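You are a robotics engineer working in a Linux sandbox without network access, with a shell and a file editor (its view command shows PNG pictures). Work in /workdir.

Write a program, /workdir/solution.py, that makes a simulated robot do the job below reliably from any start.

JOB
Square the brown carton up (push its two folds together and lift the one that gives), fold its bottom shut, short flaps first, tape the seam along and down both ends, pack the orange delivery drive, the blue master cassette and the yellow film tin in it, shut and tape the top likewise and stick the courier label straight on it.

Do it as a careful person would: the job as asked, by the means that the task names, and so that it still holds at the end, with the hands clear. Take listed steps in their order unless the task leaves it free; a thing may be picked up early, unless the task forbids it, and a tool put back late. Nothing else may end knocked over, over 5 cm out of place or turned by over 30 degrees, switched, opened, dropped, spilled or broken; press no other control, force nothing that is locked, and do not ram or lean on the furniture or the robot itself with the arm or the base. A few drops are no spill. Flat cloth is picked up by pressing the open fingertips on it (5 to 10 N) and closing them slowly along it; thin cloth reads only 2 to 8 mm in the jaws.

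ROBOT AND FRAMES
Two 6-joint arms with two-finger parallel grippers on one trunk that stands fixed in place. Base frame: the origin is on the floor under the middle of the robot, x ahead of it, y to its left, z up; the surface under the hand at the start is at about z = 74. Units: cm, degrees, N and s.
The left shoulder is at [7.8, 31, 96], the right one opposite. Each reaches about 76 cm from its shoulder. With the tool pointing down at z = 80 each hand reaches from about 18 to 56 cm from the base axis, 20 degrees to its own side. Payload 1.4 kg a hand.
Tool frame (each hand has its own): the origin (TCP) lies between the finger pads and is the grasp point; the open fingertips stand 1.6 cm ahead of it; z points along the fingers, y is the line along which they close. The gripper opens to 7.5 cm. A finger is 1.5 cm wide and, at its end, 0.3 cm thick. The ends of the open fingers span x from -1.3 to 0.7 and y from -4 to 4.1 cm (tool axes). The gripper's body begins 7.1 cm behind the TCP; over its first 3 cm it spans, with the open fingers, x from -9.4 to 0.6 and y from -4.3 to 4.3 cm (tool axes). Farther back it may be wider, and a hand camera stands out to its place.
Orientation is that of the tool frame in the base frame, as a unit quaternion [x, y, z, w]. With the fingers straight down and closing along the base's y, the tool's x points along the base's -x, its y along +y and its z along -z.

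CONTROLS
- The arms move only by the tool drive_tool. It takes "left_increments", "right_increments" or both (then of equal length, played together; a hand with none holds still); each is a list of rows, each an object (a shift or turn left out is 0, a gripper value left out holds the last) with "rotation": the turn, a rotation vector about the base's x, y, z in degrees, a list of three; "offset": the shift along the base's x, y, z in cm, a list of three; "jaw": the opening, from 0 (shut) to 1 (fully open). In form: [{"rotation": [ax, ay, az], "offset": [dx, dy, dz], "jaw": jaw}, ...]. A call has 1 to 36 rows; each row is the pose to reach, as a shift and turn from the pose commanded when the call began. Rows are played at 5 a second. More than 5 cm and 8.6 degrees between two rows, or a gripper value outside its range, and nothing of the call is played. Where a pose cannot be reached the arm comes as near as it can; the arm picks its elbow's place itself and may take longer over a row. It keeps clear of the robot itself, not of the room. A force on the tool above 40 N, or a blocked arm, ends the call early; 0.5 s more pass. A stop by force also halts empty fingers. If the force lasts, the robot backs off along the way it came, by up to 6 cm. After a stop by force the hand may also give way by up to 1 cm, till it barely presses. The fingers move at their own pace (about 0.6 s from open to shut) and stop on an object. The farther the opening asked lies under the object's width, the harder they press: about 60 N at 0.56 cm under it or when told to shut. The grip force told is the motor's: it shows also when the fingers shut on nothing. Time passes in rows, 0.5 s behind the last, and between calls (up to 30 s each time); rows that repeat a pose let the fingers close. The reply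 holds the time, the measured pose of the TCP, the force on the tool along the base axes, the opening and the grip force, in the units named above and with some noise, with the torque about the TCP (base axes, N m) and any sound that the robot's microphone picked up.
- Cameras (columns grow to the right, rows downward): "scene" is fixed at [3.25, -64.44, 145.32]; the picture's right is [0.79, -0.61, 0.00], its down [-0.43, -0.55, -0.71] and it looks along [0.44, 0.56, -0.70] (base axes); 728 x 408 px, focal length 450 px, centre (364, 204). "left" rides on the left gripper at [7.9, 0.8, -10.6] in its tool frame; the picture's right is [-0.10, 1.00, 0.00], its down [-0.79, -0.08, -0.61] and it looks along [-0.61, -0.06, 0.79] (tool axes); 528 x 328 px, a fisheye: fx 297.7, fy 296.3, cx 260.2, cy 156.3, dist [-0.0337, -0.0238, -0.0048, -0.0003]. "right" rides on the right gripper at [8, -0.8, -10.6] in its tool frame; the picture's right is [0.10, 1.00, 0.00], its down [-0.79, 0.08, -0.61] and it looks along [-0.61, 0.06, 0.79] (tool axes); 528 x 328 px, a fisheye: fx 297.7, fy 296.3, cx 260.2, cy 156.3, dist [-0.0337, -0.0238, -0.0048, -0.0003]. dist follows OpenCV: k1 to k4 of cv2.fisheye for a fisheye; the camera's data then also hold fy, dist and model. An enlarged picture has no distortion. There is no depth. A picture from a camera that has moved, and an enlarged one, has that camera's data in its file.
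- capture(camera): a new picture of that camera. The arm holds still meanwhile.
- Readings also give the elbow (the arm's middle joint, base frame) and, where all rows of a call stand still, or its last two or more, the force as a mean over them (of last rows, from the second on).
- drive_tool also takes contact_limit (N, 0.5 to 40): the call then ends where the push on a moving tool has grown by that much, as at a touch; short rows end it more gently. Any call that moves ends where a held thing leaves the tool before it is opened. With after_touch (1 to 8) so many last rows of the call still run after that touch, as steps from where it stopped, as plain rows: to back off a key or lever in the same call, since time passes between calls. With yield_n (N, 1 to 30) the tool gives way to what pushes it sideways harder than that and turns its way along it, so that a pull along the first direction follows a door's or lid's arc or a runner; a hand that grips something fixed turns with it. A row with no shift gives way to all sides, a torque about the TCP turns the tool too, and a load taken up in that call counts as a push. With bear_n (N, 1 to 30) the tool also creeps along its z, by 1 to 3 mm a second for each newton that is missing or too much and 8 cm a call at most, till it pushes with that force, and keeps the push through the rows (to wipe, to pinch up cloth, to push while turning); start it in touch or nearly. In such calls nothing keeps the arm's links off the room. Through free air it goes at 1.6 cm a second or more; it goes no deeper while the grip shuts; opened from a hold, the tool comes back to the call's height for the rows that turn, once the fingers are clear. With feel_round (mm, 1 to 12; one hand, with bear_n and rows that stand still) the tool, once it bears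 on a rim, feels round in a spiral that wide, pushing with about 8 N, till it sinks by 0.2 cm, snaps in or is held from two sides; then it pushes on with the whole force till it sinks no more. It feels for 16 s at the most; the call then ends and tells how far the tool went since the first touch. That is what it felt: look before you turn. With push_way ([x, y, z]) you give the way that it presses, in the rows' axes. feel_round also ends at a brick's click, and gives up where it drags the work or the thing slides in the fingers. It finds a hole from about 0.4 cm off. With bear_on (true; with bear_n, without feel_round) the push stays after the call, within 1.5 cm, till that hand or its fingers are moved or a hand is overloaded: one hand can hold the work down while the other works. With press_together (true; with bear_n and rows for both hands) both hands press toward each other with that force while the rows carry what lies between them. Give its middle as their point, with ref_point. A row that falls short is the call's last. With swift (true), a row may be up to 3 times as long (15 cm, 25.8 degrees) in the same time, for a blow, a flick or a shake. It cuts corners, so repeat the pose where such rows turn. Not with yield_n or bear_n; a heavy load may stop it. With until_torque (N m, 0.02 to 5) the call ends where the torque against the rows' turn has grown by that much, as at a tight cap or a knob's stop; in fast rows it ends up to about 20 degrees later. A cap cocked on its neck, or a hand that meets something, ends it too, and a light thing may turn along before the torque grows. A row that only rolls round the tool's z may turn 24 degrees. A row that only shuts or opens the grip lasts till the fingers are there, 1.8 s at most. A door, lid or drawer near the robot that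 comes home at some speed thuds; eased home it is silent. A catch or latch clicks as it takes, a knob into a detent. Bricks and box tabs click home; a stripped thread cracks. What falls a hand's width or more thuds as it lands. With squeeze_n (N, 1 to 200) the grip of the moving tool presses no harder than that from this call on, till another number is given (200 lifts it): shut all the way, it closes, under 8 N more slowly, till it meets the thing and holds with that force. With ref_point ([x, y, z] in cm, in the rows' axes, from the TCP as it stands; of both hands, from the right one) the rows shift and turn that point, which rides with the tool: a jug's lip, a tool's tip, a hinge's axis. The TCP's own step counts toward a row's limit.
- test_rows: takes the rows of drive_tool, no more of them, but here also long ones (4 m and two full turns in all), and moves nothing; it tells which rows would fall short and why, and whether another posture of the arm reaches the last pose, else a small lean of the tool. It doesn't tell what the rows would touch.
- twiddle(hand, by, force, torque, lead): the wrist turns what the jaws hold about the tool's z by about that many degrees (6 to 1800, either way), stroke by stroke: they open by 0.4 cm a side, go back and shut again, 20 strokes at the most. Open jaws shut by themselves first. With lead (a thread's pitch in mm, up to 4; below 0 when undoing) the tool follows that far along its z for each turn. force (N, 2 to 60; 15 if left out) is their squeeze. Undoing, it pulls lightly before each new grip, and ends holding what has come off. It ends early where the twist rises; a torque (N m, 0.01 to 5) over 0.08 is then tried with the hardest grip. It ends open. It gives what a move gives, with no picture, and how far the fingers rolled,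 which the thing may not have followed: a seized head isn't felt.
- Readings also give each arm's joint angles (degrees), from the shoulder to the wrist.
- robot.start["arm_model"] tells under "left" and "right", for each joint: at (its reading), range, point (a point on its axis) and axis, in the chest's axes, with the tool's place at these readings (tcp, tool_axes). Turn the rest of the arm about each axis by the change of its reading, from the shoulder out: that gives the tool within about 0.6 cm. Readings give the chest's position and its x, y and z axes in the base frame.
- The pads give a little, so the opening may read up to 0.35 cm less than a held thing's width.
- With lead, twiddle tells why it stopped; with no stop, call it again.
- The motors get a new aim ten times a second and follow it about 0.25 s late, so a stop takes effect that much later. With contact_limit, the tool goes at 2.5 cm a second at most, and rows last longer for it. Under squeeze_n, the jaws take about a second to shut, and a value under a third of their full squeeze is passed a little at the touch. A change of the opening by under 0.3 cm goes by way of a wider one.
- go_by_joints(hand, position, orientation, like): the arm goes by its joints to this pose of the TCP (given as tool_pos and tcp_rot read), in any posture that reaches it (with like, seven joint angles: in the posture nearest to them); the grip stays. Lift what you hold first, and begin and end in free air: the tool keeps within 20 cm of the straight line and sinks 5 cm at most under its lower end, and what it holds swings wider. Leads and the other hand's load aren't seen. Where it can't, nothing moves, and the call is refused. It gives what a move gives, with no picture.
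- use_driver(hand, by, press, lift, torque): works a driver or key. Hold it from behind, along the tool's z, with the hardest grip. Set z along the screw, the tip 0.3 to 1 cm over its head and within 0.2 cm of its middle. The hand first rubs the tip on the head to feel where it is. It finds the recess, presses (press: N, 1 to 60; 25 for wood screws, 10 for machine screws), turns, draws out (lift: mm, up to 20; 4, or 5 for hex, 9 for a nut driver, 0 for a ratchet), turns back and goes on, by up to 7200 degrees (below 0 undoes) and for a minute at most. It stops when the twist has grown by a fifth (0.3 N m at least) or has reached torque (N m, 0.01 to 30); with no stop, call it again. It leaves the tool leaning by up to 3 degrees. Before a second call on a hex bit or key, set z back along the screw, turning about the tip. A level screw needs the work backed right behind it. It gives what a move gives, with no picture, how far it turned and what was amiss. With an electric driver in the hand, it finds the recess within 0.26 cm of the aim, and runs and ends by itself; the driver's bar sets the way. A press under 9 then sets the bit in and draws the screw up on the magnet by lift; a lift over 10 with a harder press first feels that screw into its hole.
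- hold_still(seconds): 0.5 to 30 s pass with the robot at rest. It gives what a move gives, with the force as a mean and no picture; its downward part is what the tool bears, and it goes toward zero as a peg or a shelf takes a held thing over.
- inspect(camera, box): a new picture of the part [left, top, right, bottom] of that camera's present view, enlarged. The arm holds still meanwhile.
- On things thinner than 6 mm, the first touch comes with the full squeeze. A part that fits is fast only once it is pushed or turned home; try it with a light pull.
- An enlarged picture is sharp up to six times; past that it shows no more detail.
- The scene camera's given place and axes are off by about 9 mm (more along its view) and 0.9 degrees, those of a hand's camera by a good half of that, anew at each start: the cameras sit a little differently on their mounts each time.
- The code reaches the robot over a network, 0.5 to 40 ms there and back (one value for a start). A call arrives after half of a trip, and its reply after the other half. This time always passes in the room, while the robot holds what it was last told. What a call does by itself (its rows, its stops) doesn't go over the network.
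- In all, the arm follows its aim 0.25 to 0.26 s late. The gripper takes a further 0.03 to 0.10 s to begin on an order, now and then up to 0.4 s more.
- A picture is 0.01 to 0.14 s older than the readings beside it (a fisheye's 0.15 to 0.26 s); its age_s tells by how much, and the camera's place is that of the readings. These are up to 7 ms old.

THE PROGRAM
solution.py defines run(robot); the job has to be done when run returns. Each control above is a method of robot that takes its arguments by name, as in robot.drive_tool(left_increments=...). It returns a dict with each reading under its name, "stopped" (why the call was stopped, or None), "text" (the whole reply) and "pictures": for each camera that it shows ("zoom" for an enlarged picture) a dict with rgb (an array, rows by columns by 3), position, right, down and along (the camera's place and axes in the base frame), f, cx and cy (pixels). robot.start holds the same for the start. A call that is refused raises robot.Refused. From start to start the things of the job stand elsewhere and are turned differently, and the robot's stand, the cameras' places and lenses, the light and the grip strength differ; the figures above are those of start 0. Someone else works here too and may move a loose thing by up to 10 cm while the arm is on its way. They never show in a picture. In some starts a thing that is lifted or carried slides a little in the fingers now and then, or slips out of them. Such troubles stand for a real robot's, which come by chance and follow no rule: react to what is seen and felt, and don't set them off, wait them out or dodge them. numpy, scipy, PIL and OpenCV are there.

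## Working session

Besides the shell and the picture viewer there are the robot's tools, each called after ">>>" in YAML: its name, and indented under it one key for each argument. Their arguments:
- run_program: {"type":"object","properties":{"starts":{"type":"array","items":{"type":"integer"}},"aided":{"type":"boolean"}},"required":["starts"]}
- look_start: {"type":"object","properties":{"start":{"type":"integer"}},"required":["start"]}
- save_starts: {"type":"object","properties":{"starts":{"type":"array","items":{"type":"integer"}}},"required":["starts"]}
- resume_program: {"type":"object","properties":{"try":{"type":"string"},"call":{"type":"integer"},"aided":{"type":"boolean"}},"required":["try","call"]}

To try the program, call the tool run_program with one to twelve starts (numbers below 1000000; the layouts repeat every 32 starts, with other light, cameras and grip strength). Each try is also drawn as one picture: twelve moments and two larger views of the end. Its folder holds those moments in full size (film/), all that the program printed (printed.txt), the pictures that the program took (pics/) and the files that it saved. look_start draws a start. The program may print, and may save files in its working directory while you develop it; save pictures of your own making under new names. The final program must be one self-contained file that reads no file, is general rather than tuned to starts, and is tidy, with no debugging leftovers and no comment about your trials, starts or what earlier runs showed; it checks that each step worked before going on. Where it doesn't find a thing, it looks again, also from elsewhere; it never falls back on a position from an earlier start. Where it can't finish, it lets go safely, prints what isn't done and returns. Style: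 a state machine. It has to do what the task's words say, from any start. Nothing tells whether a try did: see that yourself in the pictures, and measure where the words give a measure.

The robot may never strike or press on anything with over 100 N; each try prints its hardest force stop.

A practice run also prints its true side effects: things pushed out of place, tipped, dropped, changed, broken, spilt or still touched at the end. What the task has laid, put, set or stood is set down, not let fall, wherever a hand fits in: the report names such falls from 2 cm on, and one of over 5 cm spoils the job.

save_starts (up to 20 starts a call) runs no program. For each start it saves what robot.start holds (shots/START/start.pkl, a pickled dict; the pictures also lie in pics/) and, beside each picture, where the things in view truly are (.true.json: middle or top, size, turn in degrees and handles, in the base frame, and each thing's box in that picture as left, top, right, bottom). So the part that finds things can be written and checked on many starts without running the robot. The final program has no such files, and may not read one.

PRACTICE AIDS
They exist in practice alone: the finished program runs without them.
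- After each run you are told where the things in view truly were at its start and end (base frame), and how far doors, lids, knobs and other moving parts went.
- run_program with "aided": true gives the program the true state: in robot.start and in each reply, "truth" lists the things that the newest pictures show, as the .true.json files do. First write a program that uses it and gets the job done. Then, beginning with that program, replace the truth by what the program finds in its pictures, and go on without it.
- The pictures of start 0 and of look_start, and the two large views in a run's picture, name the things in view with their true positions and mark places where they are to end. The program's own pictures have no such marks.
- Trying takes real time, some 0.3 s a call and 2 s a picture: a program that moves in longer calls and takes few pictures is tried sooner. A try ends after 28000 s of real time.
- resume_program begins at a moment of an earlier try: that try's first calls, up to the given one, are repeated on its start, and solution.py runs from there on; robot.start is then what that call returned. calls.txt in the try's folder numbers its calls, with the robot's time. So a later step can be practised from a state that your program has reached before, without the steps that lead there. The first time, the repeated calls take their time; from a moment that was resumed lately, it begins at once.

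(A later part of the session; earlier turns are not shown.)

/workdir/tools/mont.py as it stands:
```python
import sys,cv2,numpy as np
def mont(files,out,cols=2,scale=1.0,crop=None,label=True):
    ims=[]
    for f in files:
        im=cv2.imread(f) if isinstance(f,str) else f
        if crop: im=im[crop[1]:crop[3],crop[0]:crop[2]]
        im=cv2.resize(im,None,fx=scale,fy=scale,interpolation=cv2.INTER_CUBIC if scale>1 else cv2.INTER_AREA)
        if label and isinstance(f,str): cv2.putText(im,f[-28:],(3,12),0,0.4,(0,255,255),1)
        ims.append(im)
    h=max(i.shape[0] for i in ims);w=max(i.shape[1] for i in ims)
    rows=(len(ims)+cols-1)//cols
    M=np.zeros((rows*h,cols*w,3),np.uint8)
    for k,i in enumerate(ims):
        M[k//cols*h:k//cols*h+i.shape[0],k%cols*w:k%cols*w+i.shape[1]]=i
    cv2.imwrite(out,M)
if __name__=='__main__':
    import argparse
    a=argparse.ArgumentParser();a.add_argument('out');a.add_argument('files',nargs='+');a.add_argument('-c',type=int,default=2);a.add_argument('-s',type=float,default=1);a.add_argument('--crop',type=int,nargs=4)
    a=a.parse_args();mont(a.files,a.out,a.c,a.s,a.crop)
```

```bash
cd /workdir && cat src/a_core.py src/z_dev.py
```

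```text
import math

import cv2
import numpy as np
from scipy.optimize import least_squares
from scipy.spatial.transform import Rotation

X, Y, Z = np.eye(3)
HANDS = ("left", "right")
DOWN = np.diag([-1.0, 1.0, -1.0])


def vec(*values):
    return np.array(values, float)


def unit(v):
    v = np.asarray(v, float)
    return v / np.linalg.norm(v)


def turn(axis, degrees):
    """Rotation matrix about an axis."""
    return cv2.Rodrigues(unit(axis) * math.radians(degrees))[0]


def from_rotvec(degrees):
    return cv2.Rodrigues(np.radians(np.asarray(degrees, float)))[0]


def to_rotvec(matrix):
    return Rotation.from_matrix(matrix).as_rotvec(degrees=True)


def wrap(degrees, period=360.0):
    return (degrees + period / 2) % period - period / 2


def heading(v):
    return math.degrees(math.atan2(v[1], v[0]))


class Pose:
    """A rigid frame: origin p and axes R (as columns)."""

    def __init__(self, p=(0, 0, 0), R=np.eye(3)):
        self.p = np.array(p, float)
        self.R = np.array(R, float)

    def __matmul__(self, other):
        if isinstance(other, Pose):
            return Pose(self.p + self.R @ other.p, self.R @ other.R)
        return np.asarray(other, float) @ self.R.T + self.p

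    def inv(self):
        return Pose(-self.R.T @ self.p, self.R.T)

    def shifted(self, offset):
        return Pose(self.p + offset, self.R)

    def turned(self, R, about):
        return Pose(about + R @ (self.p - about), R @ self.R)

    def toward(self, other, share):
        spin = from_rotvec(share * to_rotvec(other.R @ self.R.T))
        return Pose(self.p + share * (other.p - self.p), spin @ self.R)

    def gap(self, other):
        """Distance and angle to another pose."""
        return np.linalg.norm(other.p - self.p), np.linalg.norm(to_rotvec(other.R @ self.R.T))


def placing(local, at, R):
    """The pose with axes R whose point `local` lies at `at`."""
    return Pose(np.asarray(at, float) - R @ np.asarray(local, float), R)


class ArmModel:
    """Kinematics of one arm in the base frame."""

    USED = [0, 1, 3, 4, 5, 6]
    STIFFNESS = np.radians([8000.0, 8000.0, 8000.0, 1000.0, 1000.0, 1000.0])  # N cm per degree
    SHOULDER, UPPER, FORE, CUFF, WRIST = (2.0, 0.0, 4.09), 26.4, (24.5, 6.0), 7.4, (-4.39, 0.0, -16.62)

    def __init__(self, model, chest):
        self.at = np.array(model["at"], float)[self.USED]
        self.low, self.high = np.array(model["range"], float)[self.USED].T
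        self.high[3] -= 6.0  # the wrist meets the forearm before its stop
        self.points = chest @ np.array(model["point"], float)[self.USED]
        self.axes = np.array([chest.R @ unit(model["axis"][k]) for k in self.USED])
        axes = Rotation.from_matrix(np.array(model["tool_axes"]).T).as_matrix()
        self.tool = chest @ Pose(model["tcp"], axes)

    def chain(self, joints):
        """Tool pose, and each joint's point and axis."""
        R, p = np.eye(3), np.zeros(3)
        points, axes = np.empty((6, 3)), np.empty((6, 3))
        for k, angle in enumerate(np.radians(joints - self.at)):
            points[k], axes[k] = R @ self.points[k] + p, R @ self.axes[k]
            R = R @ cv2.Rodrigues(self.axes[k] * angle)[0]
            p = points[k] - R @ self.points[k]
        return Pose(p, R) @ self.tool, points, axes

    def posture(self, goal):
        """Joint angles for a pose in closed form, whatever the joints' ranges."""
        wrist, base = goal @ self.WRIST, self.points[0]
        swing = heading(wrist - base)
        plane = turn(Z, swing)
        x, _, z = (plane.T @ goal.R).T
        pitch = heading((z[0], -z[2]))
        level = turn(Y, pitch) @ -Z
        roll = heading((level @ x, np.cross(level, x) @ z))
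        out, _, up = plane.T @ (wrist - base) - self.SHOULDER - self.CUFF * turn(Y, pitch) @ X
        upper, fore = self.UPPER, math.hypot(*self.FORE)
        bend = math.acos(np.clip((out ** 2 + up ** 2 - upper ** 2 - fore ** 2) / (2 * upper * fore), -1, 0.995))
        lift = heading((up, out)) - heading((upper + fore * math.cos(bend), fore * math.sin(bend)))
        elbow = math.degrees(bend) + heading(self.FORE)
        side, lean = np.sign(self.axes[0, 2]), math.degrees(math.asin(np.clip(z[1], -1, 1)))
        return vec(side * swing, lift, elbow, pitch - lift - elbow + 90, 90 - side * lean, side * roll)

    def solve(self, goal, margin=3.0):
        """Joint angles for a pose, place before turn, and the degrees (1 mm as one) that they miss it by."""
        low, high = self.low + margin, self.high - margin
        joints = np.clip(self.posture(goal), low, high)
        for _ in range(30):
            pose, points, axes = self.chain(joints)
            spin = cv2.Rodrigues(goal.R @ pose.R.T)[0].ravel()
            error = np.concatenate([goal.p - pose.p, 3.0 * spin])
            J = np.vstack([np.cross(axes, pose.p - points).T, 3.0 * axes.T])
            push = J.T @ error
            for _ in range(2):
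                step = np.degrees(np.linalg.solve(J.T @ J + (0.05 + error @ error) * np.eye(6), push))
                held = ((joints <= low) & (step < 0)) | ((joints >= high) & (step > 0))
                if not held.any():
                    break
                J[:, held], push[held] = 0.0, 0.0
            if np.abs(step).max() < 0.02:
                break
            joints = np.clip(joints + step * min(1.0, 25.0 / np.abs(step).max()), low, high)
        return joints, 10 * np.linalg.norm(error[:3]) + math.degrees(np.linalg.norm(spin))

    def room(self, joints):
        """Degrees left to the nearest joint limit."""
        return min((joints - self.low).min(), (self.high - joints).min())


class Arms:
    """Both arms: keeps the last readings and the poses last commanded, and plays paths."""

    def __init__(self, robot):
        self.robot = robot
        self.reading = robot.start
        chest = Pose(robot.start["chest position"], np.array(robot.start["chest axes"]).T)
        self.model = {h: ArmModel(robot.start["arm_model"][h], chest) for h in HANDS}
        self.aim = {h: self.pose(h) for h in HANDS}
        self.load = {h: (0.0, np.zeros(3)) for h in HANDS}  # weight carried, and where in the tool

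    def pose(self, hand):
        axes = Rotation.from_quat(self.reading[hand + "_tcp_rot"]).as_matrix()
        return Pose(self.reading[hand + "_tool_pos"], axes)

    def joints(self, hand):
        return np.array(self.reading[hand + "_joint angles"], float)[ArmModel.USED]

    def force(self, hand):
        return np.array(self.reading.get(hand + "_mean force", self.reading[hand + "_force"]), float)

    def width(self, hand):
        return self.reading[hand + "_width"]

    def pushing(self, hand, pose, force, point=(0, 0, 0)):
        """The aim at which the soft arm rests at `pose` while its tool point exerts `force`."""
        model = self.model[hand]
        joints, _ = model.solve(pose, 4.0)
        rest, points, axes = model.chain(joints)
        weight, centre = self.load[hand]
        torques = np.cross(axes, rest @ point - points) @ np.asarray(force, float)
        torques += np.cross(axes, rest @ centre - points) @ (weight * Z)
        return model.chain(joints + torques / model.STIFFNESS)[0]

    def felt(self, hand, point=(0, 0, 0)):
        """The force on a tool point, from how far the joints have given way."""
        model, joints = self.model[hand], self.joints(hand)
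        pose, points, axes = model.chain(joints)
        given = joints - model.solve(self.aim[hand] @ self.pose(hand).inv() @ pose, 0.0)[0]
        weight, centre = self.load[hand]
        given += np.cross(axes, pose @ centre - points) @ (weight * Z) / model.STIFFNESS
        levers = np.cross(axes, pose @ point - points) / model.STIFFNESS[:, None]
        return np.linalg.lstsq(levers, given, rcond=None)[0]

    def within_reach(self, hand, pose):
        """The pose, leaned as far as the joint limits demand."""
        joints, miss = self.model[hand].solve(pose)
        return pose if miss < 0.3 else self.model[hand].chain(joints)[0]

    def playable(self, rows):
        """The rows brought within reach, and split where a step would be too long."""
        steps = {hand: [self.aim[hand]] for hand in rows}
        for poses in zip(*rows.values()):
            ends = {hand: (steps[hand][-1], self.within_reach(hand, pose)) for hand, pose in zip(rows, poses)}
            parts = max(1, math.ceil(np.max([np.divide(a.gap(b), (4.9, 8.4)) for a, b in ends.values()])))
            for hand, (a, b) in ends.items():
                steps[hand] += [a.toward(b, (k + 1) / parts) for k in range(parts)]
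        return {hand: poses[1:] for hand, poses in steps.items()}

    def play(self, rows, jaws=None, **options):
        """Play rows of poses, {hand: [Pose]}; returns why the arms stopped early, or None."""
        jaws = jaws or {}
        rows = self.playable(rows)
        count = len(next(iter(rows.values())))
        size = math.ceil(count / math.ceil(count / 36))
        for first in range(0, count, size):
            call = {}
            for hand, poses in rows.items():
                begin = self.aim[hand]
                call[hand + "_increments"] = [
                    {"offset": (pose.p - begin.p).tolist(),
                     "rotation": to_rotvec(pose.R @ begin.R.T).tolist(),
                     **({"jaw": float(jaws[hand])} if hand in jaws else {})}
                    for pose in poses[first:first + size]]
            self.reading = self.robot.drive_tool(**call, **options)
            stopped = self.reading["stopped"] or ("out of reach" if "out of reach" in self.reading["text"] else None)
            for hand, poses in rows.items():
                self.aim[hand] = self.pose(hand) if stopped else poses[first:first + size][-1]
            if stopped:
                return stopped
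        return None

    def move(self, left=None, right=None, speed=15.0, spin=38.0, jaws=None, dwell=0, **options):
        """Go straight through waypoints (a pose or a list for each hand) at cm/s and degrees/s."""
        paths = {hand: [self.aim[hand]] + (path if isinstance(path, list) else [path])
                 for hand, path in zip(HANDS, (left, right)) if path is not None}
        legs = max(len(path) for path in paths.values())
        paths = {hand: path + path[-1:] * (legs - len(path)) for hand, path in paths.items()}
        clock = [0.0]
        for k in range(1, legs):
            gaps = np.array([path[k - 1].gap(path[k]) for path in paths.values()])
            clock.append(clock[-1] + max((gaps / (speed, spin)).max(), 1e-3))
        count = math.ceil(5 * clock[-1])
        places = np.interp(np.arange(1, count + 1) / count * clock[-1], clock, np.arange(legs))
        rows = {hand: [] for hand in paths}
        for place in list(places) + [legs - 1] * dwell:
            k = min(int(place), legs - 2)
            for hand, path in paths.items():
                rows[hand].append(path[k].toward(path[k + 1], place - k))
        return self.play(rows, jaws, **options)

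    def swing(self, hand, *goals):
        """Waypoints from the present aim through the goals, with the joints turning evenly."""
        model, path = self.model[hand], [self.aim[hand]]
        for goal in goals:
            begin = path[-1]
            first, last = model.solve(begin)[0], model.solve(goal)[0]
            for share in np.arange(1, 8) / 8:
                pose = model.chain(first + share * (last - first))[0]
                path.append(Pose(begin.p + share * (goal.p - begin.p), pose.R))
            path.append(goal)
        return path[1:]

    def grip(self, rows=1, options=None, **jaws):
        """Set the jaws (0 shut to 1 open) with the arms at rest."""
        return self.play({hand: [self.aim[hand]] * rows for hand in jaws}, jaws, **(options or {}))

# ---------------- development only ----------------
import pickle, os, time, glob
np.set_printoptions(precision=2, suppress=True, linewidth=200)
_LOG = None
def log(*a):
    global _LOG
    if _LOG is None: _LOG = open('log.txt', 'a')
    print(*a, file=_LOG, flush=True)

class Spy:
    """Wraps robot: numbers calls, keeps truth, saves everything."""
    def __init__(self, robot, resume=None):
        self._r = robot; self.Refused = robot.Refused; self.start = dict(robot.start); self.n = 0
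        self.T = {}; self.rec = []; self.saved = None
        if resume:
            d = glob.glob('/workdir/runs/%03d_*' % resume[0])[0]; self.n = resume[1]
            self.rec = [r for r in pickle.load(open(d + '/rec.pkl', 'rb')) if r['n'] <= self.n]
            if 'arm_model' not in self.start: self.start['arm_model'] = self.rec[0]['reply']['arm_model']
            for r in self.rec:
                self._truth(r['reply'])
            for r in self.rec[::-1]:
                if 'left_tool_pos' in r['reply']:
                    for k, v in r['reply'].items(): self.start.setdefault(k, v)
                    break
            self.saved = self.rec[-1].get('state')
        else:
            self.rec.append(dict(n=0, name='start', args={}, reply=self._strip(self.start)))
        self._truth(self.start)
    def _strip(self, r):
        r = dict(r); r['pictures'] = {c: {k: v for k, v in p.items() if k != 'rgb'} for c, p in r.get('pictures', {}).items()}
        return r
    def _truth(self, r):
        self.fresh = set()
        for t in r.get('truth', []) or []:
            n = t['name'].replace('brown carton ', '').replace('brown ', ''); self.T[n] = t; self.fresh.add(n)
    def __getattr__(self, name):
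        f = getattr(self._r, name)
        def call(**k):
            try: r = f(**k)
            except self.Refused as e:
                self.n += 1; log('REFUSED', name, e); raise
            self.n += 1; self._truth(r)
            self.rec.append(dict(n=self.n, name=name, args=k, reply=self._strip(r)))
            for c, p in r.get('pictures', {}).items():
                os.makedirs('my', exist_ok=True); cv2.imwrite('my/%03d_%s.png' % (self.n, k.get('camera', c)), p['rgb'][:, :, ::-1])
            if r.get('stopped'): log('  #%d stopped: %s' % (self.n, r['stopped']))
            for line in r['text'].split('\n'):
                if not line.startswith(('t:', 'left_', 'right_', 'chest', 'taken', 'stops so far')) and 'joints allow' not in line and 'times; it' not in line and line != r.get('stopped'): log('  #%d' % self.n, line[:200])
            return r
        return call
    def mark(self, state):
        self.rec[-1]['state'] = state
    def save(self):
        pickle.dump(self.rec, open('rec.pkl', 'wb'))
    def carton(self):
        T = self.T
        def a(n): return ('%d' % T[n]['now'] + ('' if n in self.fresh else '?')) if n in T else '-'
        if 'left wall' not in T: return ''
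        try: B, th = true_box(T, self.fresh)
        except Exception: return 'box?'
        return ('box %s y%.0f r%.0f p%.0f th%.0f bot %s top %s' % (','.join('%.1f' % x for x in B.p), heading(B.R[:, 0]) - 90, math.degrees(math.asin(B.R[2, 0])), math.degrees(math.atan2(B.R[2, 1], B.R[2, 2])), th,
            '/'.join(a(w + ' bottom flap') for w in ('left', 'right', 'front', 'back')), '/'.join(a(w + ' top flap') for w in ('left', 'right', 'front', 'back')))).replace('/0?', '/0').replace(' 0?', ' 0').replace(' bot 0/0/0/0', '').replace(' top 0/0/0/0', '')

POINT={h:vec(-0.3,0,1.6) for h in HANDS}
def show(A, tag='', hands=HANDS, box=True):
    s = A.robot
    s.mark({'aim': {h: (A.aim[h].p, A.aim[h].R) for h in HANDS}})
    t = '#%d t%.0f %s ' % (s.n, A.reading['t'], tag)
    for h in hands:
        P = A.pose(h); t += '%s %s r%.0f F%s w%.1f| ' % (h[0].upper(), ','.join('%.1f' % x for x in P @ POINT[h]), P.gap(A.aim[h])[1], ','.join('%d' % round(x) for x in A.felt(h, POINT[h])), A.width(h))
    log(t, s.carton() if box else '')

def begin(robot, resume=None):
    s = Spy(robot, resume); A = Arms(s)
    if s.saved: A.aim = {h: Pose(*s.saved['aim'][h]) for h in HANDS}
    elif resume: log('no saved aim')
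    return s, A

def proj(p,P):
    d=P-p['position']; z=d@p['along']; return p['cx']+p['f']*(d@p['right'])/z, p['cy']+p['f']*(d@p['down'])/z
def snap(s,c,cm=22):
    sc=s.rec[0]['reply']['pictures']['scene']; c=np.array(c,float)
    w=min(203,cm*sc['f']/((c-sc['position'])@sc['along']))
    u,v=proj(sc,c); u=min(max(u,w*1.78),728-w*1.78); v=min(max(v,w),408-w)
    return s.inspect(camera='scene',box=[int(u-w*1.78),int(v-w),int(u+w*1.78),int(v+w)])

def true_box(T, names=None):
    """Carton frame from truth: x to left wall, y front->back, z to top; origin at centre. Returns pose, shear angle."""
    names = names if names is not None else T
    th = next((T[w]['now'] if w != 'back wall' else 180 - T[w]['now'] for w in ('left wall', 'right wall', 'back wall') if w in names), T['left wall']['now'])
    d = vec(-math.cos(math.radians(th)), math.sin(math.radians(th)), 0); n = vec(d[1], -d[0], 0)
    mid = {'front': -6.5 * d - .175 * Y, 'back': 6.5 * d + .175 * Y, 'left': 10 * X + .175 * n, 'right': -10 * X - .175 * n}
    a, b = [], []
    for k, m in mid.items():
        w = 'carton' if k == 'front' else k + ' wall'
        if w in names: a.append(m); b.append(T[w]['centre'])
        for e, sg in (('top', 1), ('bottom', -1)):
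            f = '%s %s flap' % (k, e)
            if f in names: a.append(m + sg * (4.8 if k in ('front', 'back') else 4.45) * Z); b.append(T[f]['pivot'])
    a, b = np.array(a), np.array(b)
    R = Rotation.align_vectors(b - b.mean(0), a - a.mean(0))[0].as_matrix()
    return Pose(b.mean(0) - R @ a.mean(0), R), th

TIP=vec(-0.3,0,1.6)
SIDE={'left':1,'right':-1}
def HP(A,h,p,b=0,phi=0,roll=0,yaw=0,f=(0,0,0),pt=TIP):
    sg=SIDE[h]; POINT[h]=pt
    return A.pushing(h,placing(pt,p,turn(Z,yaw)@turn(Y,-phi)@turn(X,-sg*b)@turn(Z,-sg*roll)@DOWN),f,pt)
def rep(A,t,hands=HANDS):
    s=A.robot; s.mark({'aim': {h: (A.aim[h].p, A.aim[h].R) for h in HANDS}})
    try: B,th=true_box(s.T,s.fresh)
    except Exception: B=Pose()
    log('#%d %s'%(s.n,t),' '.join('%s[%s] F%s|'%(h[0].upper(),','.join('%.1f'%x for x in B.inv()@(A.pose(h)@POINT[h])),','.join('%d'%round(x) for x in A.felt(h,POINT[h]))) for h in hands),s.carton())
```

```bash
cd /workdir && cat src/b_camera.py; cat tools/build.py tools/last.sh
```

```text
def ramp(values, low, high):
    """0 at `low`, rising evenly to 1 at `high`."""
    return np.clip((values - low) / (high - low), 0.0, 1.0)


# Hue is the direction of (log R/G, log G/B) in degrees and strength is its length: (hue from, hue to, least strength).
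COLOURS = {"card": (33, 69, 0.27), "red": (-10, 27, 0.45), "orange": (38, 66, 0.55), "yellow": (75, 100, 0.4),
           "blue": (-150, -95, 0.17), "gun": (-10, 70, 0.5)}


class View:
    """A picture with its camera. `doubt` is how far the camera may be off, in cm and degrees."""

    def __init__(self, rgb, pose, focal, centre, doubt, dist=None, seen=None, grey=None):
        self.rgb, self.pose, self.focal, self.centre, self.doubt, self.dist = rgb, pose, focal, centre, doubt, dist
        self.seen = np.ones(rgb.shape[:2], np.uint8) if seen is None else seen
        self.smooth = cv2.GaussianBlur(rgb.astype(np.float32), (0, 0), 0.9)
        chroma = -np.diff(np.log(self.smooth + 4), axis=-1)
        if grey is None:
            pale = chroma[(np.abs(chroma).max(-1) < 0.25) & (self.smooth.min(-1) > 70) & (self.smooth.max(-1) < 250)]
            grey = np.median(pale[np.argsort(pale.sum(1))[:len(pale) * 2 // 3]], 0) if len(pale) > 99 else np.zeros(2)
        self.grey = grey
        red, green = np.moveaxis(chroma - grey, -1, 0).astype(np.float32)
        self.hue, self.strength = np.degrees(np.arctan2(green, red)), np.hypot(red, green)

    @classmethod
    def of(cls, picture, doubt):
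        axes = np.array([picture["right"], picture["down"], picture["along"]], float).T
        return cls(np.ascontiguousarray(picture["rgb"]),
                   Pose(picture["position"], Rotation.from_matrix(axes).as_matrix()),
                   vec(picture["f"], picture.get("fy", picture["f"])), vec(picture["cx"], picture["cy"]) - 0.5, doubt,
                   np.array(picture["dist"], float) if picture.get("model") == "fisheye" else None)

    def _bent(self, angle):
        return angle * np.polyval([*self.dist[::-1], 1.0], angle ** 2)

    def project(self, points, pose=None):
        """Pixels of base-frame points."""
        local = (pose or self.pose).inv() @ points
        if self.dist is None:
            return local[..., :2] / np.maximum(local[..., 2:], 1.0) * self.focal + self.centre
        radius = np.maximum(np.linalg.norm(local[..., :2], axis=-1, keepdims=True), 1e-9)
        angle = np.minimum(np.arctan2(radius, local[..., 2:]), 1.35)
        return local[..., :2] / radius * self._bent(angle) * self.focal + self.centre

    def rays(self, pixels):
        flat = (np.asarray(pixels, float) - self.centre) / self.focal
        if self.dist is not None:
            radius = np.maximum(np.linalg.norm(flat, axis=-1, keepdims=True), 1e-9)
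            angles = np.linspace(0, 1.35, 300)
            flat = flat / radius * np.tan(np.interp(radius, self._bent(angles), angles))
        return np.concatenate([flat, np.ones_like(flat[..., :1])], -1) @ self.pose.R.T

    def on_level(self, pixels, height):
        """Where the pixels' rays meet a level plane."""
        rays = self.rays(pixels)
        return self.pose.p + rays * (height - self.pose.p[2]) / np.minimum(rays[..., 2:], -1e-3)

    def sample(self, points, image=None):
        """An image's values at a grid of base-frame points; 0 outside it."""
        pixels = self.project(points).astype(np.float32)
        return cv2.remap(self.rgb if image is None else image, pixels, None, cv2.INTER_LINEAR)

    def facing(self, point, radius, half=200):
        """The picture as a straight lens aimed at `point` would show it, `radius` cm to all sides."""
        along = unit(point - self.pose.p)
        right = unit(np.cross(self.pose.R[:, 1], along))
        axes = np.array([right, np.cross(along, right), along]).T
        steps = np.arange(-half, half + 1) * radius / half
        grid = point + np.stack(np.meshgrid(steps, steps), -1) @ axes[:, :2].T
        focal = np.linalg.norm(point - self.pose.p) * half / radius
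        seen = cv2.erode(self.sample(grid, self.seen), np.ones((5, 5), np.uint8))
        return View(self.sample(grid), Pose(self.pose.p, axes), vec(focal, focal), vec(half, half), self.doubt,
                    seen=seen, grey=self.grey)

    def colour(self, name):
        """For each pixel, from -1 (not that colour) to 1 (that colour); 0 where it is hidden."""
        low, high, least = COLOURS[name]
        share = np.minimum(ramp(self.hue, low - 4, low + 4), ramp(self.hue, high + 4, high - 4))
        return (2 * np.minimum(share, ramp(self.strength, 0.7 * least, 1.3 * least)) - 1) * self.seen


def block(centre, *halves):
    """Corners of a slanted block, from its centre and three half edges."""
    return centre + CORNERS @ np.array(halves, float)


def drum(centre, radius, half_height):
    """Corners of an upright cylinder."""
    angles = np.radians(np.arange(0, 360, 15))
    ring = centre + radius * np.stack([np.cos(angles), np.sin(angles), 0 * angles], -1)
    return np.vstack([ring - half_height * Z, ring + half_height * Z])


CORNERS = np.array([(x, y, z) for x in (-1, 1) for y in (-1, 1) for z in (-1, 1)], float)


def silhouette(view, parts, pose=None):
    """The mask that convex parts cover, and the edges of their outlines as pairs of corner numbers."""
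    mask, edges, first = np.zeros(view.seen.shape, np.uint8), [], 0
    for part in parts:
        pixels = view.project(part, pose).astype(np.float32)
        hull = cv2.convexHull(pixels, returnPoints=False).ravel()
        cv2.fillConvexPoly(mask, np.round(pixels[hull] * 16).astype(np.int32), 1, shift=4)
        edges.append(first + np.stack([hull, np.roll(hull, -1)], 1))
        first += len(part)
    return mask, np.vstack(edges)


class Sighting:
    """One view's part in a fit: the camera's correction, and where the thing's outline shows in the picture."""

    SPACING, WINDOW = 5.0, 4

    def __init__(self, view, colour):
        self.view, self.colour = view, colour
        self.shift = np.zeros(6)
        self.spread = np.repeat(view.doubt, 3)

    def camera(self, shift):
        return Pose(self.view.pose.p + shift[:3], from_rotvec(shift[3:]) @ self.view.pose.R)

    def trace(self, parts, reach):
        """Look across the expected outline, `reach` pixels each way, for where the colour ends."""
        view, pose = self.view, self.camera(self.shift)
        mask, edges = silhouette(view, parts, pose)
        corners = view.project(np.vstack(parts), pose)
        along = corners[edges[:, 1]] - corners[edges[:, 0]]
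        lengths = np.linalg.norm(along, axis=1) + 1e-6
        places = np.interp(np.arange(1, lengths.sum(), self.SPACING), np.r_[0, lengths.cumsum()], np.arange(len(edges) + 1))
        edge, share = places.astype(int), places[:, None] % 1
        pixels = corners[edges[edge, 0]] + share * along[edge]
        normals = along[edge, ::-1] * (1, -1) / lengths[edge, None]
        steps = np.arange(-reach - self.WINDOW - 1, reach + self.WINDOW + 2)
        grid = (pixels[:, None] + steps[:, None] * normals[:, None]).astype(np.float32)
        covered, seen, colour, rgb = (cv2.remap(image, grid, None, cv2.INTER_LINEAR)
                                      for image in (mask, view.seen, self.colour, view.smooth))
        kernel = -np.sign(np.arange(-self.WINDOW, self.WINDOW + 1.0))[None] / (2 * self.WINDOW)
        seen = cv2.erode(seen, np.ones(kernel.shape, np.uint8))
        fall = np.maximum(cv2.filter2D(colour, -1, kernel), 0) * seen * (np.abs(steps) <= reach)
        slope = np.linalg.norm(np.gradient(rgb, axis=1), axis=-1)
        score = fall * slope * np.exp(-0.5 * (steps / reach) ** 2)
        peak = slope ** 3 * (np.abs(steps - steps[score.argmax(1), None]) <= 2) + 1e-9
        misses = peak @ steps / peak.sum(1)
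        outer = (covered[:, (steps >= 2) & (steps <= 5)].max(1) == 0) & (seen[:, len(steps) // 2] > 0)
        self.ends, self.share, self.normals = edges[edge][outer], share[outer], normals[outer]
        self.targets = ((pixels * normals).sum(1) + misses)[outer]
        self.weights = ramp(fall[np.arange(len(fall)), score.argmax(1)], 0.15, 0.5)[outer]

    def misses(self, corners, shift):
        points = corners[self.ends[:, 0]] * (1 - self.share) + corners[self.ends[:, 1]] * self.share
        return (self.view.project(points, self.camera(shift)) * self.normals).sum(1) - self.targets


def refine(sightings, shape, values, guess, spread, reaches=(14, 10, 7, 5, 4, 3)):
    """Fit a shape's values and the cameras' corrections to the outlines; returns them with the share that agrees."""
    values, size = np.array(values, float), len(values)
    spreads = np.concatenate([spread] + [sighting.spread for sighting in sightings])
    for reach in reaches:
        for sighting in sightings:
            sighting.trace(shape(values), reach)
        for _ in range(2):
            corners = [np.vstack(shape(values + step)) for step in 0.01 * np.eye(size + 1, size)]
            normal = np.diag(spreads ** -2.0)
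            pull = np.concatenate([values - guess] + [sighting.shift for sighting in sightings]) / spreads ** 2
            for k, sighting in enumerate(sightings):
                misses = sighting.misses(corners[-1], sighting.shift)
                J = np.zeros((len(spreads), len(misses)))
                J[:size] = [sighting.misses(moved, sighting.shift) - misses for moved in corners[:-1]]
                J[size + 6 * k:][:6] = [sighting.misses(corners[-1], sighting.shift + step) - misses
                                        for step in 0.01 * np.eye(6)]
                J /= 0.01
                weights = sighting.weights / (1 + (3 * misses / reach) ** 2) ** 2 / (1.5 + 0.3 * reach) ** 2
                normal += J * weights @ J.T
                pull += J * weights @ misses
            step = np.linalg.solve(normal, -pull)
            values += step[:size]
            for k, sighting in enumerate(sightings):
                sighting.shift = sighting.shift + step[size + 6 * k:][:6]
    corners = np.vstack(shape(values))
    agrees = np.concatenate([(np.abs(s.misses(corners, s.shift)) < 2.0) * s.weights for s in sightings])
    return values, agrees.sum() / max(len(agrees), 30)


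class Carton:
    """The carton's frame (origin in its middle, x along the long walls, z along the tube) and how it is folded.

    `corner` is the angle between neighbouring walls. `upper` and `lower` hold the angles of the flaps at the +z and
    -z ends, in the order +x, -x (short) and +y, -y (long), from 0 (open) to 90 (shut).
    """

    LENGTH, WIDTH, CARD, FLAP, SHORT_HINGE, LONG_HINGE = 20.0, 13.0, 0.35, 6.65, 4.45, 4.8

    def __init__(self, frame, corner=90.0, upper=(0, 0, 0, 0), lower=(0, 0, 0, 0)):
        self.frame, self.corner, self.upper, self.lower = frame, corner, upper, lower

    def walls(self):
        """For each wall in the carton's frame: its middle, half its length, its outward normal, its hinge's height."""
        across = vec(-math.cos(math.radians(self.corner)), math.sin(math.radians(self.corner)), 0)
        short, long = across * self.WIDTH / 2, X * self.LENGTH / 2
        kinds = ((long, short, np.cross(across, Z), self.SHORT_HINGE), (short, long, Y, self.LONG_HINGE))
        return [(side * (middle + out * self.CARD / 2), half, side * out, hinge)
                for middle, half, out, hinge in kinds for side in (1, -1)]

    def parts(self):
        plates = []
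        for k, (middle, half, out, hinge) in enumerate(self.walls()):
            plates.append(block(middle, half, out * self.CARD / 2, Z * hinge))
            for end, angles in ((Z, self.upper), (-Z, self.lower)):
                c, s = math.cos(math.radians(angles[k])), math.sin(math.radians(angles[k]))
                leaf = (c * end - s * out) * self.FLAP / 2
                plates.append(block(middle + end * hinge + leaf, half - 0.3 * unit(half), leaf,
                                    (c * out + s * end) * self.CARD / 2))
        return list(self.frame @ np.array(plates))
import sys,glob
# build.py exp/file.py [run call]
src=''.join(open(f).read()+'\n\n' for f in sorted(glob.glob('/workdir/src/*.py')))
res=(int(sys.argv[2]),int(sys.argv[3])) if len(sys.argv)>3 else None
src+='\nREPLICA=False\nRESUME=%r\n'%(res,)+open(sys.argv[1]).read()+'''

def run(robot):
    s, A = begin(robot, RESUME)
    try: main(s, A)
    except Exception:
        import traceback; log(traceback.format_exc())
    finally: s.save()
'''
open('/workdir/solution.py','w').write(src); compile(src,'solution.py','exec')
#!/bin/bash
# last.sh [cols] [scale]: log of the newest run, montage of its pictures
cd /workdir; d=$(ls -d runs/* | tail -1); date +%H:%M; echo $d; cat $d/log.txt
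ls $d/my/*.png >/dev/null 2>&1 && python3 tools/mont.py tmp/a.png $d/my/*.png -c ${1:-2} -s ${2:-1}
true
```

```bash
cd /workdir && for f in e6 e10 e11 e12 e13 e16 e15 gun; do echo "#### $f"; cat exp/$f.py; done
```

```text
#### e6
TIP=vec(-0.3,0,1.6)
def main(s,A):
    B,th=true_box(s.T); log(B.p,th)
    u=-B.R[:,0]; u[2]=0; u=unit(u); w=np.cross(Z,u); Rz=np.array([w,-u,Z]).T
    def E(ang): return u*math.cos(math.radians(ang))+Z*math.sin(math.radians(ang))
    a=B.p-10*u-6.5*E(th)
    def H(h,p,b,phi=12,f=(0,0,0)):
        sg=1 if h=='left' else -1
        return A.pushing(h,placing(TIP,p,Rz@turn(Y,-phi)@turn(X,-sg*b)@DOWN),f,TIP)
    def at(th,fl,out=0,f=0,lv=2.5):
        n=E(th-90); c,sn=math.cos(math.radians(fl)),math.sin(math.radians(fl)); o=-w*(4.45+lv*c+0.5*sn)
        return dict(left=H('left',a+2.5*E(th)+o+n*(lv*sn-0.6*c-out),25,f=f*E(25)),right=H('right',a+20*u+11.5*E(th)+o-n*(lv*sn-0.6*c-out),max(25,105-th),f=-f*E(25)))
    A.move(left=A.aim['left'].shifted(8*Z),right=A.aim['right'].shifted(3*Z))
    k=at(th,0,2); A.move(left=k['left'].shifted(5*Z),right=k['right'].shifted(6*Z)); A.move(**k,speed=8); show(A,'near')
    for t in (48,62,76,90):
        A.move(**at(t,0,f=2.5),speed=4); show(A,'th%d'%t)
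    snap(s,B.p,16)
    for fl in (30,60,90):
        A.move(**at(90,fl,f=1.5),speed=4); show(A,'fl%d'%fl)
    snap(s,B.p,16)
    A.move(left=A.aim['left'].shifted(-6*w),right=A.aim['right'].shifted(-6*w),speed=4); show(A,'off'); snap(s,B.p,16)
    s.capture(camera='right')
#### e10
def main(s,A):
    if REPLICA:
        s._r.put(Pose((51.4,-9.4,79.5),turn(Z,-11)@np.array([Y,Z,X]).T),53); A.move(right=Pose((32,-38,92),DOWN))
    B,th=true_box(s.T,s.fresh); w=B.R[:,2]; yaw=heading(w); v=np.cross(Z,w)
    p=np.array(s.T['back bottom flap']['centre'])-2.0*w; edge=B.p+11.45*w; edge[2]=74
    P0=Pose(p,turn(Z,yaw-40)@np.array([Y,Z,X]).T); P=P0.turned(turn(v,25),p)
    A.move(left=[A.aim['left'].shifted(6*Z),P.shifted(-5*w+Z)],jaws={'left':0.5}); A.move(left=P,speed=6); rep(A,'in',['left']); A.grip(left=0.22)
    A.move(left=P0.turned(turn(v,25),edge).shifted(-4*w)); A.grip(left=0); rep(A,'shut',['left'])
    B,th=true_box(s.T,s.fresh); hold=B.inv()@A.aim['left']
    up=Pose((42,-8,74+11.45),np.array([Y,X,-Z]).T)
    path=[]
    for k in np.linspace(0,1,7):
        Q=B.toward(up,k); a=math.radians(25+65*k); Q.p[2]=75.5+11.45*math.sin(a)+5.2*math.cos(a); path.append(Q@hold)
    A.move(left=path,speed=10); rep(A,'up',['left'])
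    A.move(left=up@hold,speed=4); rep(A,'down',['left']); A.grip(left=0.5)
    A.move(left=A.aim['left']@Pose((0,0,-7))); rep(A,'off',['left'])
    B,th=true_box(s.T,s.fresh); c=B.p.copy(); c[2]=74+11.45+4.45; yaw=heading(B.R[:,0])-90; v=turn(Z,yaw)@Y
    def both(r,z,b,f=0,phi=0): return {h:HP(A,h,c+SIDE[h]*r*v+z*Z,b,phi,90,yaw,-SIDE[h]*f*v) for h in HANDS}
    A.move(left=A.aim['left'].shifted(20*v))
    A.move(**both(17,-1.3,52),jaws={'left':1,'right':1}); rep(A,'ready')
    A.move(**both(12.5,-1.3,52,3),speed=5); rep(A,'in')
    A.move(**both(11,-1.3,52,8),speed=5); rep(A,'square'); snap(s,c)
    for b in (35,20,5):
        A.move(**both(11,-1.3,b,8),speed=5); rep(A,'b%d'%b)
    snap(s,c)
#### e11
def main(s,A):
    l=A.pose('left')@TIP; r=A.pose('right')@TIP; m=(l+r)/2; d0=(r-l)/2; n=np.linalg.norm(d0); d1=n*unit(vec(2.7,-10,0))
    def hold(p,d,phi,b=48,f=3,yaw=0,fz=0):
        return {h:HP(A,h,p-SIDE[h]*d,b,phi,0,yaw,SIDE[h]*f*unit(d)+fz*Z) for h in HANDS}
    end=vec(41,-9,95.2)
    for k in (0.3,0.6,0.85,1):
        A.move(**hold(m+(end-m)*k,n*unit(d0+(d1-d0)*k*k),30-15*k,yaw=8-8*k),speed=6); rep(A,'k%.1f'%k)
    end[2]=93.2; A.move(**hold(end,d1,15),speed=4); rep(A,'down'); snap(s,end-8*Z,16)
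    for a in (20,40,60,80,92):
        c,sn=math.cos(math.radians(a)),math.sin(math.radians(a)); p=end.copy(); p[2]=89.7+3.5*c+0.5*sn
        A.move(**hold(p,d1+3.5*sn*Y,15,48-a*0.25,f=5*c,fz=-4*sn),speed=4); rep(A,'a%d'%a)
    snap(s,end-8*Z,16)
    A.move(**{h:A.aim[h].shifted(vec(0,SIDE[h]*8,7)) for h in HANDS},speed=5); rep(A,'off'); snap(s,end-8*Z,16)
#### e12
def main(s,A):
    def at(B,a,f,out=0,lv=5.6):
        yaw=heading(B.R[:,0])-90; v=B.R[:,0]; w=np.cross(v,Z); c,sn=math.cos(math.radians(a)),math.sin(math.radians(a)); o={}
        for h in HANDS:
            e=SIDE[h]*v; n=c*e+sn*Z
            o[h]=HP(A,h,B.p+10.17*e+4.45*Z+lv*(c*Z-sn*e)+(0.4+out)*n-(1+SIDE[h]*0.7)*w,np.interp(a,(25,90,130),(40,18,12)),20,0,yaw,-f*n)
        return o
    def go(K,sp=6): A.move(**{h:[k[h] for k in K] for h in HANDS},speed=sp)
    for top in (70,90,110,130):
        B,th=true_box(s.T,s.fresh); a0=s.T['right bottom flap']['now']
        go([at(B,a0,0,3),at(B,a0,0,0.5)],10)
        go([at(B,a,min(0.27*(a-a0),3+0.07*a)) for a in np.linspace(a0,top,6)]); rep(A,'top%d'%top)
        if top==130: snap(s,B.p+4*Z,13); s.capture(camera='right')
        go([at(B,a,0) for a in np.linspace(top,top-40,4)]+[at(B,top-40,0,2)]); rep(A,'rest')
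    snap(s,B.p+4*Z,13)
#### e13
def main(s,A):
    if REPLICA:
        A.move(left=HP(A,'left',(40,10,99),20,15),right=HP(A,'right',(40,-25,99),20,15)); s._r.put(Pose((40.8,-8.7,85.5),turn(Z,96)@turn(X,180)),87,{'left bottom flap':110,'right bottom flap':110}); A.grip(left=0,right=0)
    B,th=true_box(s.T,s.fresh); yaw=heading(B.R[:,0]); c=B.p.copy(); c[2]=95.3
    A.move(left=[A.aim['left'].shifted(vec(0,5,4)),HP(A,'left',(42,18,97),30,15)],right=[A.aim['right'].shifted(4*Z)])
    def pinch(c,yaw,dz=0): return Pose(c+turn(Z,yaw)@vec(0,-6.67,dz),turn(Z,yaw)@DOWN)
    A.move(right=pinch(c,yaw,4),jaws={'right':0.5}); A.move(right=pinch(c,yaw),speed=6); A.grip(right=0); rep(A,'pinch',['right'])
    c=vec(44,-14,95.5)
    A.move(right=pinch(c,0),spin=30); rep(A,'turned',['right']); A.grip(right=0.4); A.move(right=pinch(c,0,4)); rep(A,'off',['right'])
    B,th=true_box(s.T,s.fresh)
    def at(a,f,out=0,lv=5.4):
        yaw=wrap(heading(B.R[:,0]),180); w=turn(Z,yaw)@X; v=turn(Z,yaw)@Y; c,sn=math.cos(math.radians(a)),math.sin(math.radians(a)); o={}
        for h in HANDS:
            e=SIDE[h]*v; n=c*e+sn*Z
            o[h]=HP(A,h,B.p+6.67*e+4.8*Z+lv*(c*Z-sn*e)+(0.4+out)*n,np.interp(a,(0,90),(48,28)),15,0,yaw,-f*n)
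        return o
    def go(K,sp=6,**k): A.move(**{h:[k[h] for k in K] for h in HANDS},speed=sp,**k)
    go([at(0,0,4,8)],12,jaws={'right':0}); go([at(0,0,3),at(0,0,0.5)],8)
    for a in (10,20,30,40,50,70,85,95):
        go([at(a,min(5,0.3*a))],4); rep(A,'a%d'%a)
    snap(s,B.p+4*Z,13)
    A.move(right=[at(a,0)['right'] for a in (90,70,50,30)],speed=6); rep(A,'right off'); snap(s,B.p+4*Z,13)
#### e16
def main(s,A):
    B,th=true_box(s.T,s.fresh); yaw=heading(B.R[:,0]); c=B.p.copy(); c[2]=95.3
    A.move(left=[A.aim['left'].shifted(vec(0,3,7)),HP(A,'left',(42,18,97),30,15)],right=[A.aim['right'].shifted(7*Z)])
    def pinch(c,yaw,dz=0): return Pose(c+turn(Z,yaw)@vec(0,-6.67,dz),turn(Z,yaw)@DOWN)
    A.move(right=pinch(c,yaw,4),jaws={'right':0.5}); A.move(right=pinch(c,yaw),speed=6); A.grip(right=0); rep(A,'pinch',['right'])
    c=vec(44,-8,95.5)
    A.move(right=pinch(c,-15),spin=30); rep(A,'turned',['right']); A.grip(right=0.4); A.move(right=pinch(c,-15,4)); rep(A,'off',['right'])
    B,th=true_box(s.T,s.fresh)
    def at(a,f,out=0,lv=5.4,du=0):
        yaw=wrap(heading(B.R[:,0]),180); w=turn(Z,yaw)@X; v=turn(Z,yaw)@Y; c,sn=math.cos(math.radians(a)),math.sin(math.radians(a)); o={}
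        for h in HANDS:
            e=SIDE[h]*v; n=c*e+sn*Z
            o[h]=HP(A,h,B.p+6.67*e+4.8*Z+lv*(c*Z-sn*e)+(0.4+out)*n+SIDE[h]*du*w,np.interp(a,(0,90),(48,28)),15,0,yaw,-f*n)
        return o
    def go(K,sp=6,**k): A.move(**{h:[k[h] for k in K] for h in HANDS},speed=sp,**k)
    go([at(0,0,4,8)],12,jaws={'right':0}); go([at(0,0,3,-2,4),at(0,0,0.5,-2,4)],8)
    for f in (2,3,4,5,6,7): go([at(0,f,0,-2,4)],3); rep(A,'square %d'%f)
    go([at(0,0,3,-2,4)]); rep(A,'free'); B,th=true_box(s.T,s.fresh); go([at(0,0,3),at(0,0,0.5)],8)
    for a in (10,20,30,40,50,70):
        go([at(a,min(5,0.3*a))],4); rep(A,'a%d'%a)
#### e15
ROLLER=vec(14.1,-5,0)
def gun_setup(s,A,beta=32):
    global G,hold,pt,B,d,top
    G=Pose((48.7,-35.6,76.9),turn(Z,4)); hold=Pose((-6.3,-1.7,0.0),turn(Y,-beta)@DOWN); pt=hold.inv()@ROLLER
    B,th=true_box(s.T,s.fresh); d=-(turn(Z,wrap(heading(B.R[:,0]),180))@X); top=B.p+4.98*Z
def GP(A,u,z,a,f=(0,0),side=0):
    ca,sa=math.cos(math.radians(a)),math.sin(math.radians(a)); gx=-Z*ca-d*sa; gy=-d*ca+Z*sa; POINT['right']=pt
    return A.pushing('right',placing(ROLLER,top+u*d+z*Z+side*np.cross(d,Z),np.array([gx,gy,np.cross(gx,gy)]).T)@hold,f[0]*d+f[1]*Z,pt)
def grep(A,t):
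    s=A.robot; rep(A,t); g=s.T.get('red tape gun'); E=A.pose('right')@hold.inv()
    if 'red tape gun' in s.fresh:
        e0=g['centre']-E.p; e1=g['handles'][0]-E@vec(-9.35,-1.75,0); r=E@ROLLER+e0+(e0-e1)*1.5-top
        log('     roller u%.1f side%.1f z%.1f'%(r@d,r@np.cross(d,Z),g.get('foot_top_z',[0])[0]+1.25-top[2]),'F',np.round(A.force('right')),[k for k in s.T if 'tape' in k and 'gun' not in k])
def LP(A,u,z,f,b=0,phi=35,yaw=0): return HP(A,'left',top+u*d+z*Z,b,phi,0,yaw,-f*Z)
def main(s,A):
    gun_setup(s,A); v=np.cross(d,Z); r=A.pose('right')@TIP
    A.move(left=A.aim['left'].shifted(vec(0,3,8)),right=HP(A,'right',r,52,10,f=-8*Z))
    A.move(left=LP(A,5,6.5,0,0,25).shifted(1.8*v),jaws={'left':0.5})
    A.move(left=[LP(A,5,4,0,0,25).shifted(1.5*v),LP(A,5,2.5,5,0,25).shifted(0.4*v),LP(A,5,0.6,8,0,25),LP(A,5,0.6,18,0,25)],speed=4); rep(A,'press')
    A.move(right=A.aim['right'].shifted(vec(0,-8,6))); rep(A,'right off'); s.capture(camera='left')
    A.move(right=(G@hold).shifted(15*Z),jaws={'right':0.6})
    A.move(right=G@hold,speed=8); A.grip(right=0); A.load['right']=(4.7,hold.inv()@vec(1.5,0,0))
    A.move(right=[A.pushing('right',(G@hold).shifted(z*Z),(0,0,0)) for z in(1,18)],speed=10); grep(A,'up')
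    A.move(right=[GP(A,-15,0,20,side=-14),GP(A,-14,-4.5,12)]); grep(A,'before')
    for u,f in ((-11.6,2),(-11.6,7)):
        A.move(right=GP(A,u,-4.5,10,(f,0)),speed=4); grep(A,'f%d'%f)
    A.move(right=GP(A,-11.6,-0.5,10,(7,0)),speed=3); grep(A,'up')
    A.move(right=[GP(A,-11.2,0.9,12,(4,-3)),GP(A,-10,1.25,15,(2,-10))],speed=3); grep(A,'over')
    A.move(right=GP(A,-7,1.25,15,(1,-16)),speed=3); grep(A,'top'); snap(s,top-10*d,9)
    A.move(right=GP(A,-4,1.25,15,(1,-16)),speed=3); grep(A,'top'); snap(s,top-10*d,9); s.capture(camera='left')
#### gun
ROLLER=vec(14.1,-5,0); hold=Pose((-6.3,-1.7,0.0),turn(Y,-30)@turn(Z,180)@DOWN); pt=hold.inv()@ROLLER
def gun_setup(s,A,held=False):
    global B,d,top,v,yw
    B,th=true_box(s.T,s.fresh); yw=wrap(heading(B.R[:,0]),180); d=-(turn(Z,yw)@X); top=B.p+4.98*Z; v=np.cross(d,Z)
    if held: A.load['right']=(4.7,hold.inv()@vec(1.5,0,0)); POINT['right']=pt
def GR(a):
    ca,sa=math.cos(math.radians(a)),math.sin(math.radians(a)); gx=-Z*ca-d*sa; gy=-d*ca+Z*sa; return np.array([gx,gy,np.cross(gx,gy)]).T
def GP(A,u,z,a,f=(0,0,0),side=0):
    POINT['right']=pt
    return A.pushing('right',placing(ROLLER,top+u*d+z*Z+side*v,GR(a))@hold,f[0]*d+f[1]*v+f[2]*Z,pt)
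def where(A): r=A.pose('right')@pt-top; return vec(r@d,r@v,r[2])
def give(A):
    M=A.model['right']; P,pts,ax=M.chain(A.joints('right')); J=np.cross(ax,P@pt-pts)@np.array([d,v,Z]).T
    return np.radians(J.T@(J/M.STIFFNESS[:,None]))
def grep(A,t):
    s=A.robot; s.mark({'aim': {h: (A.aim[h].p, A.aim[h].R) for h in HANDS}}); g=s.T.get('red tape gun'); E=A.pose('right')@hold.inv(); f=A.felt('right',pt); x=''
    if 'red tape gun' in s.fresh:
        c=np.array(g['centre']); e=c-g['handles'][0]; a=math.degrees(math.atan2(-e@d,-e[2]))-10.6; r=c+GR(a)@ROLLER-top
        x='true u%.1f z%.1f a%.0f t%d'%(r@d,r[2],a,g['tilt'])
    log('#%d %s at %.1f,%.1f,%.1f'%(s.n,t,*where(A)),x,'a%.0f F%.1f,%.1f,%.1f w%.2f'%(math.degrees(math.atan2(-E.R[:,0]@d,-E.R[2,0])),f@d,f@v,f[2],A.width('right')),s.carton().replace(' r-0','').replace(' r0','').replace(' p-180','').replace(' p180','').split(' top')[0])
def step(A,u,z,a,f,side=0,t='',speed=5):
    A.move(right=GP(A,u,z,a,f,side),speed=speed,spin=25); F=vec(*f)+np.linalg.solve(give(A),vec(u,side,z)-where(A)); grep(A,t+'[%.1f,%.1f,%.1f]'%tuple(F)); return F
def LP(A,u,z,f,side=0,phi=25,yaw=0): return HP(A,'left',top+u*d+z*Z+side*v,0,phi,0,yw+yaw,-f*Z)
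```

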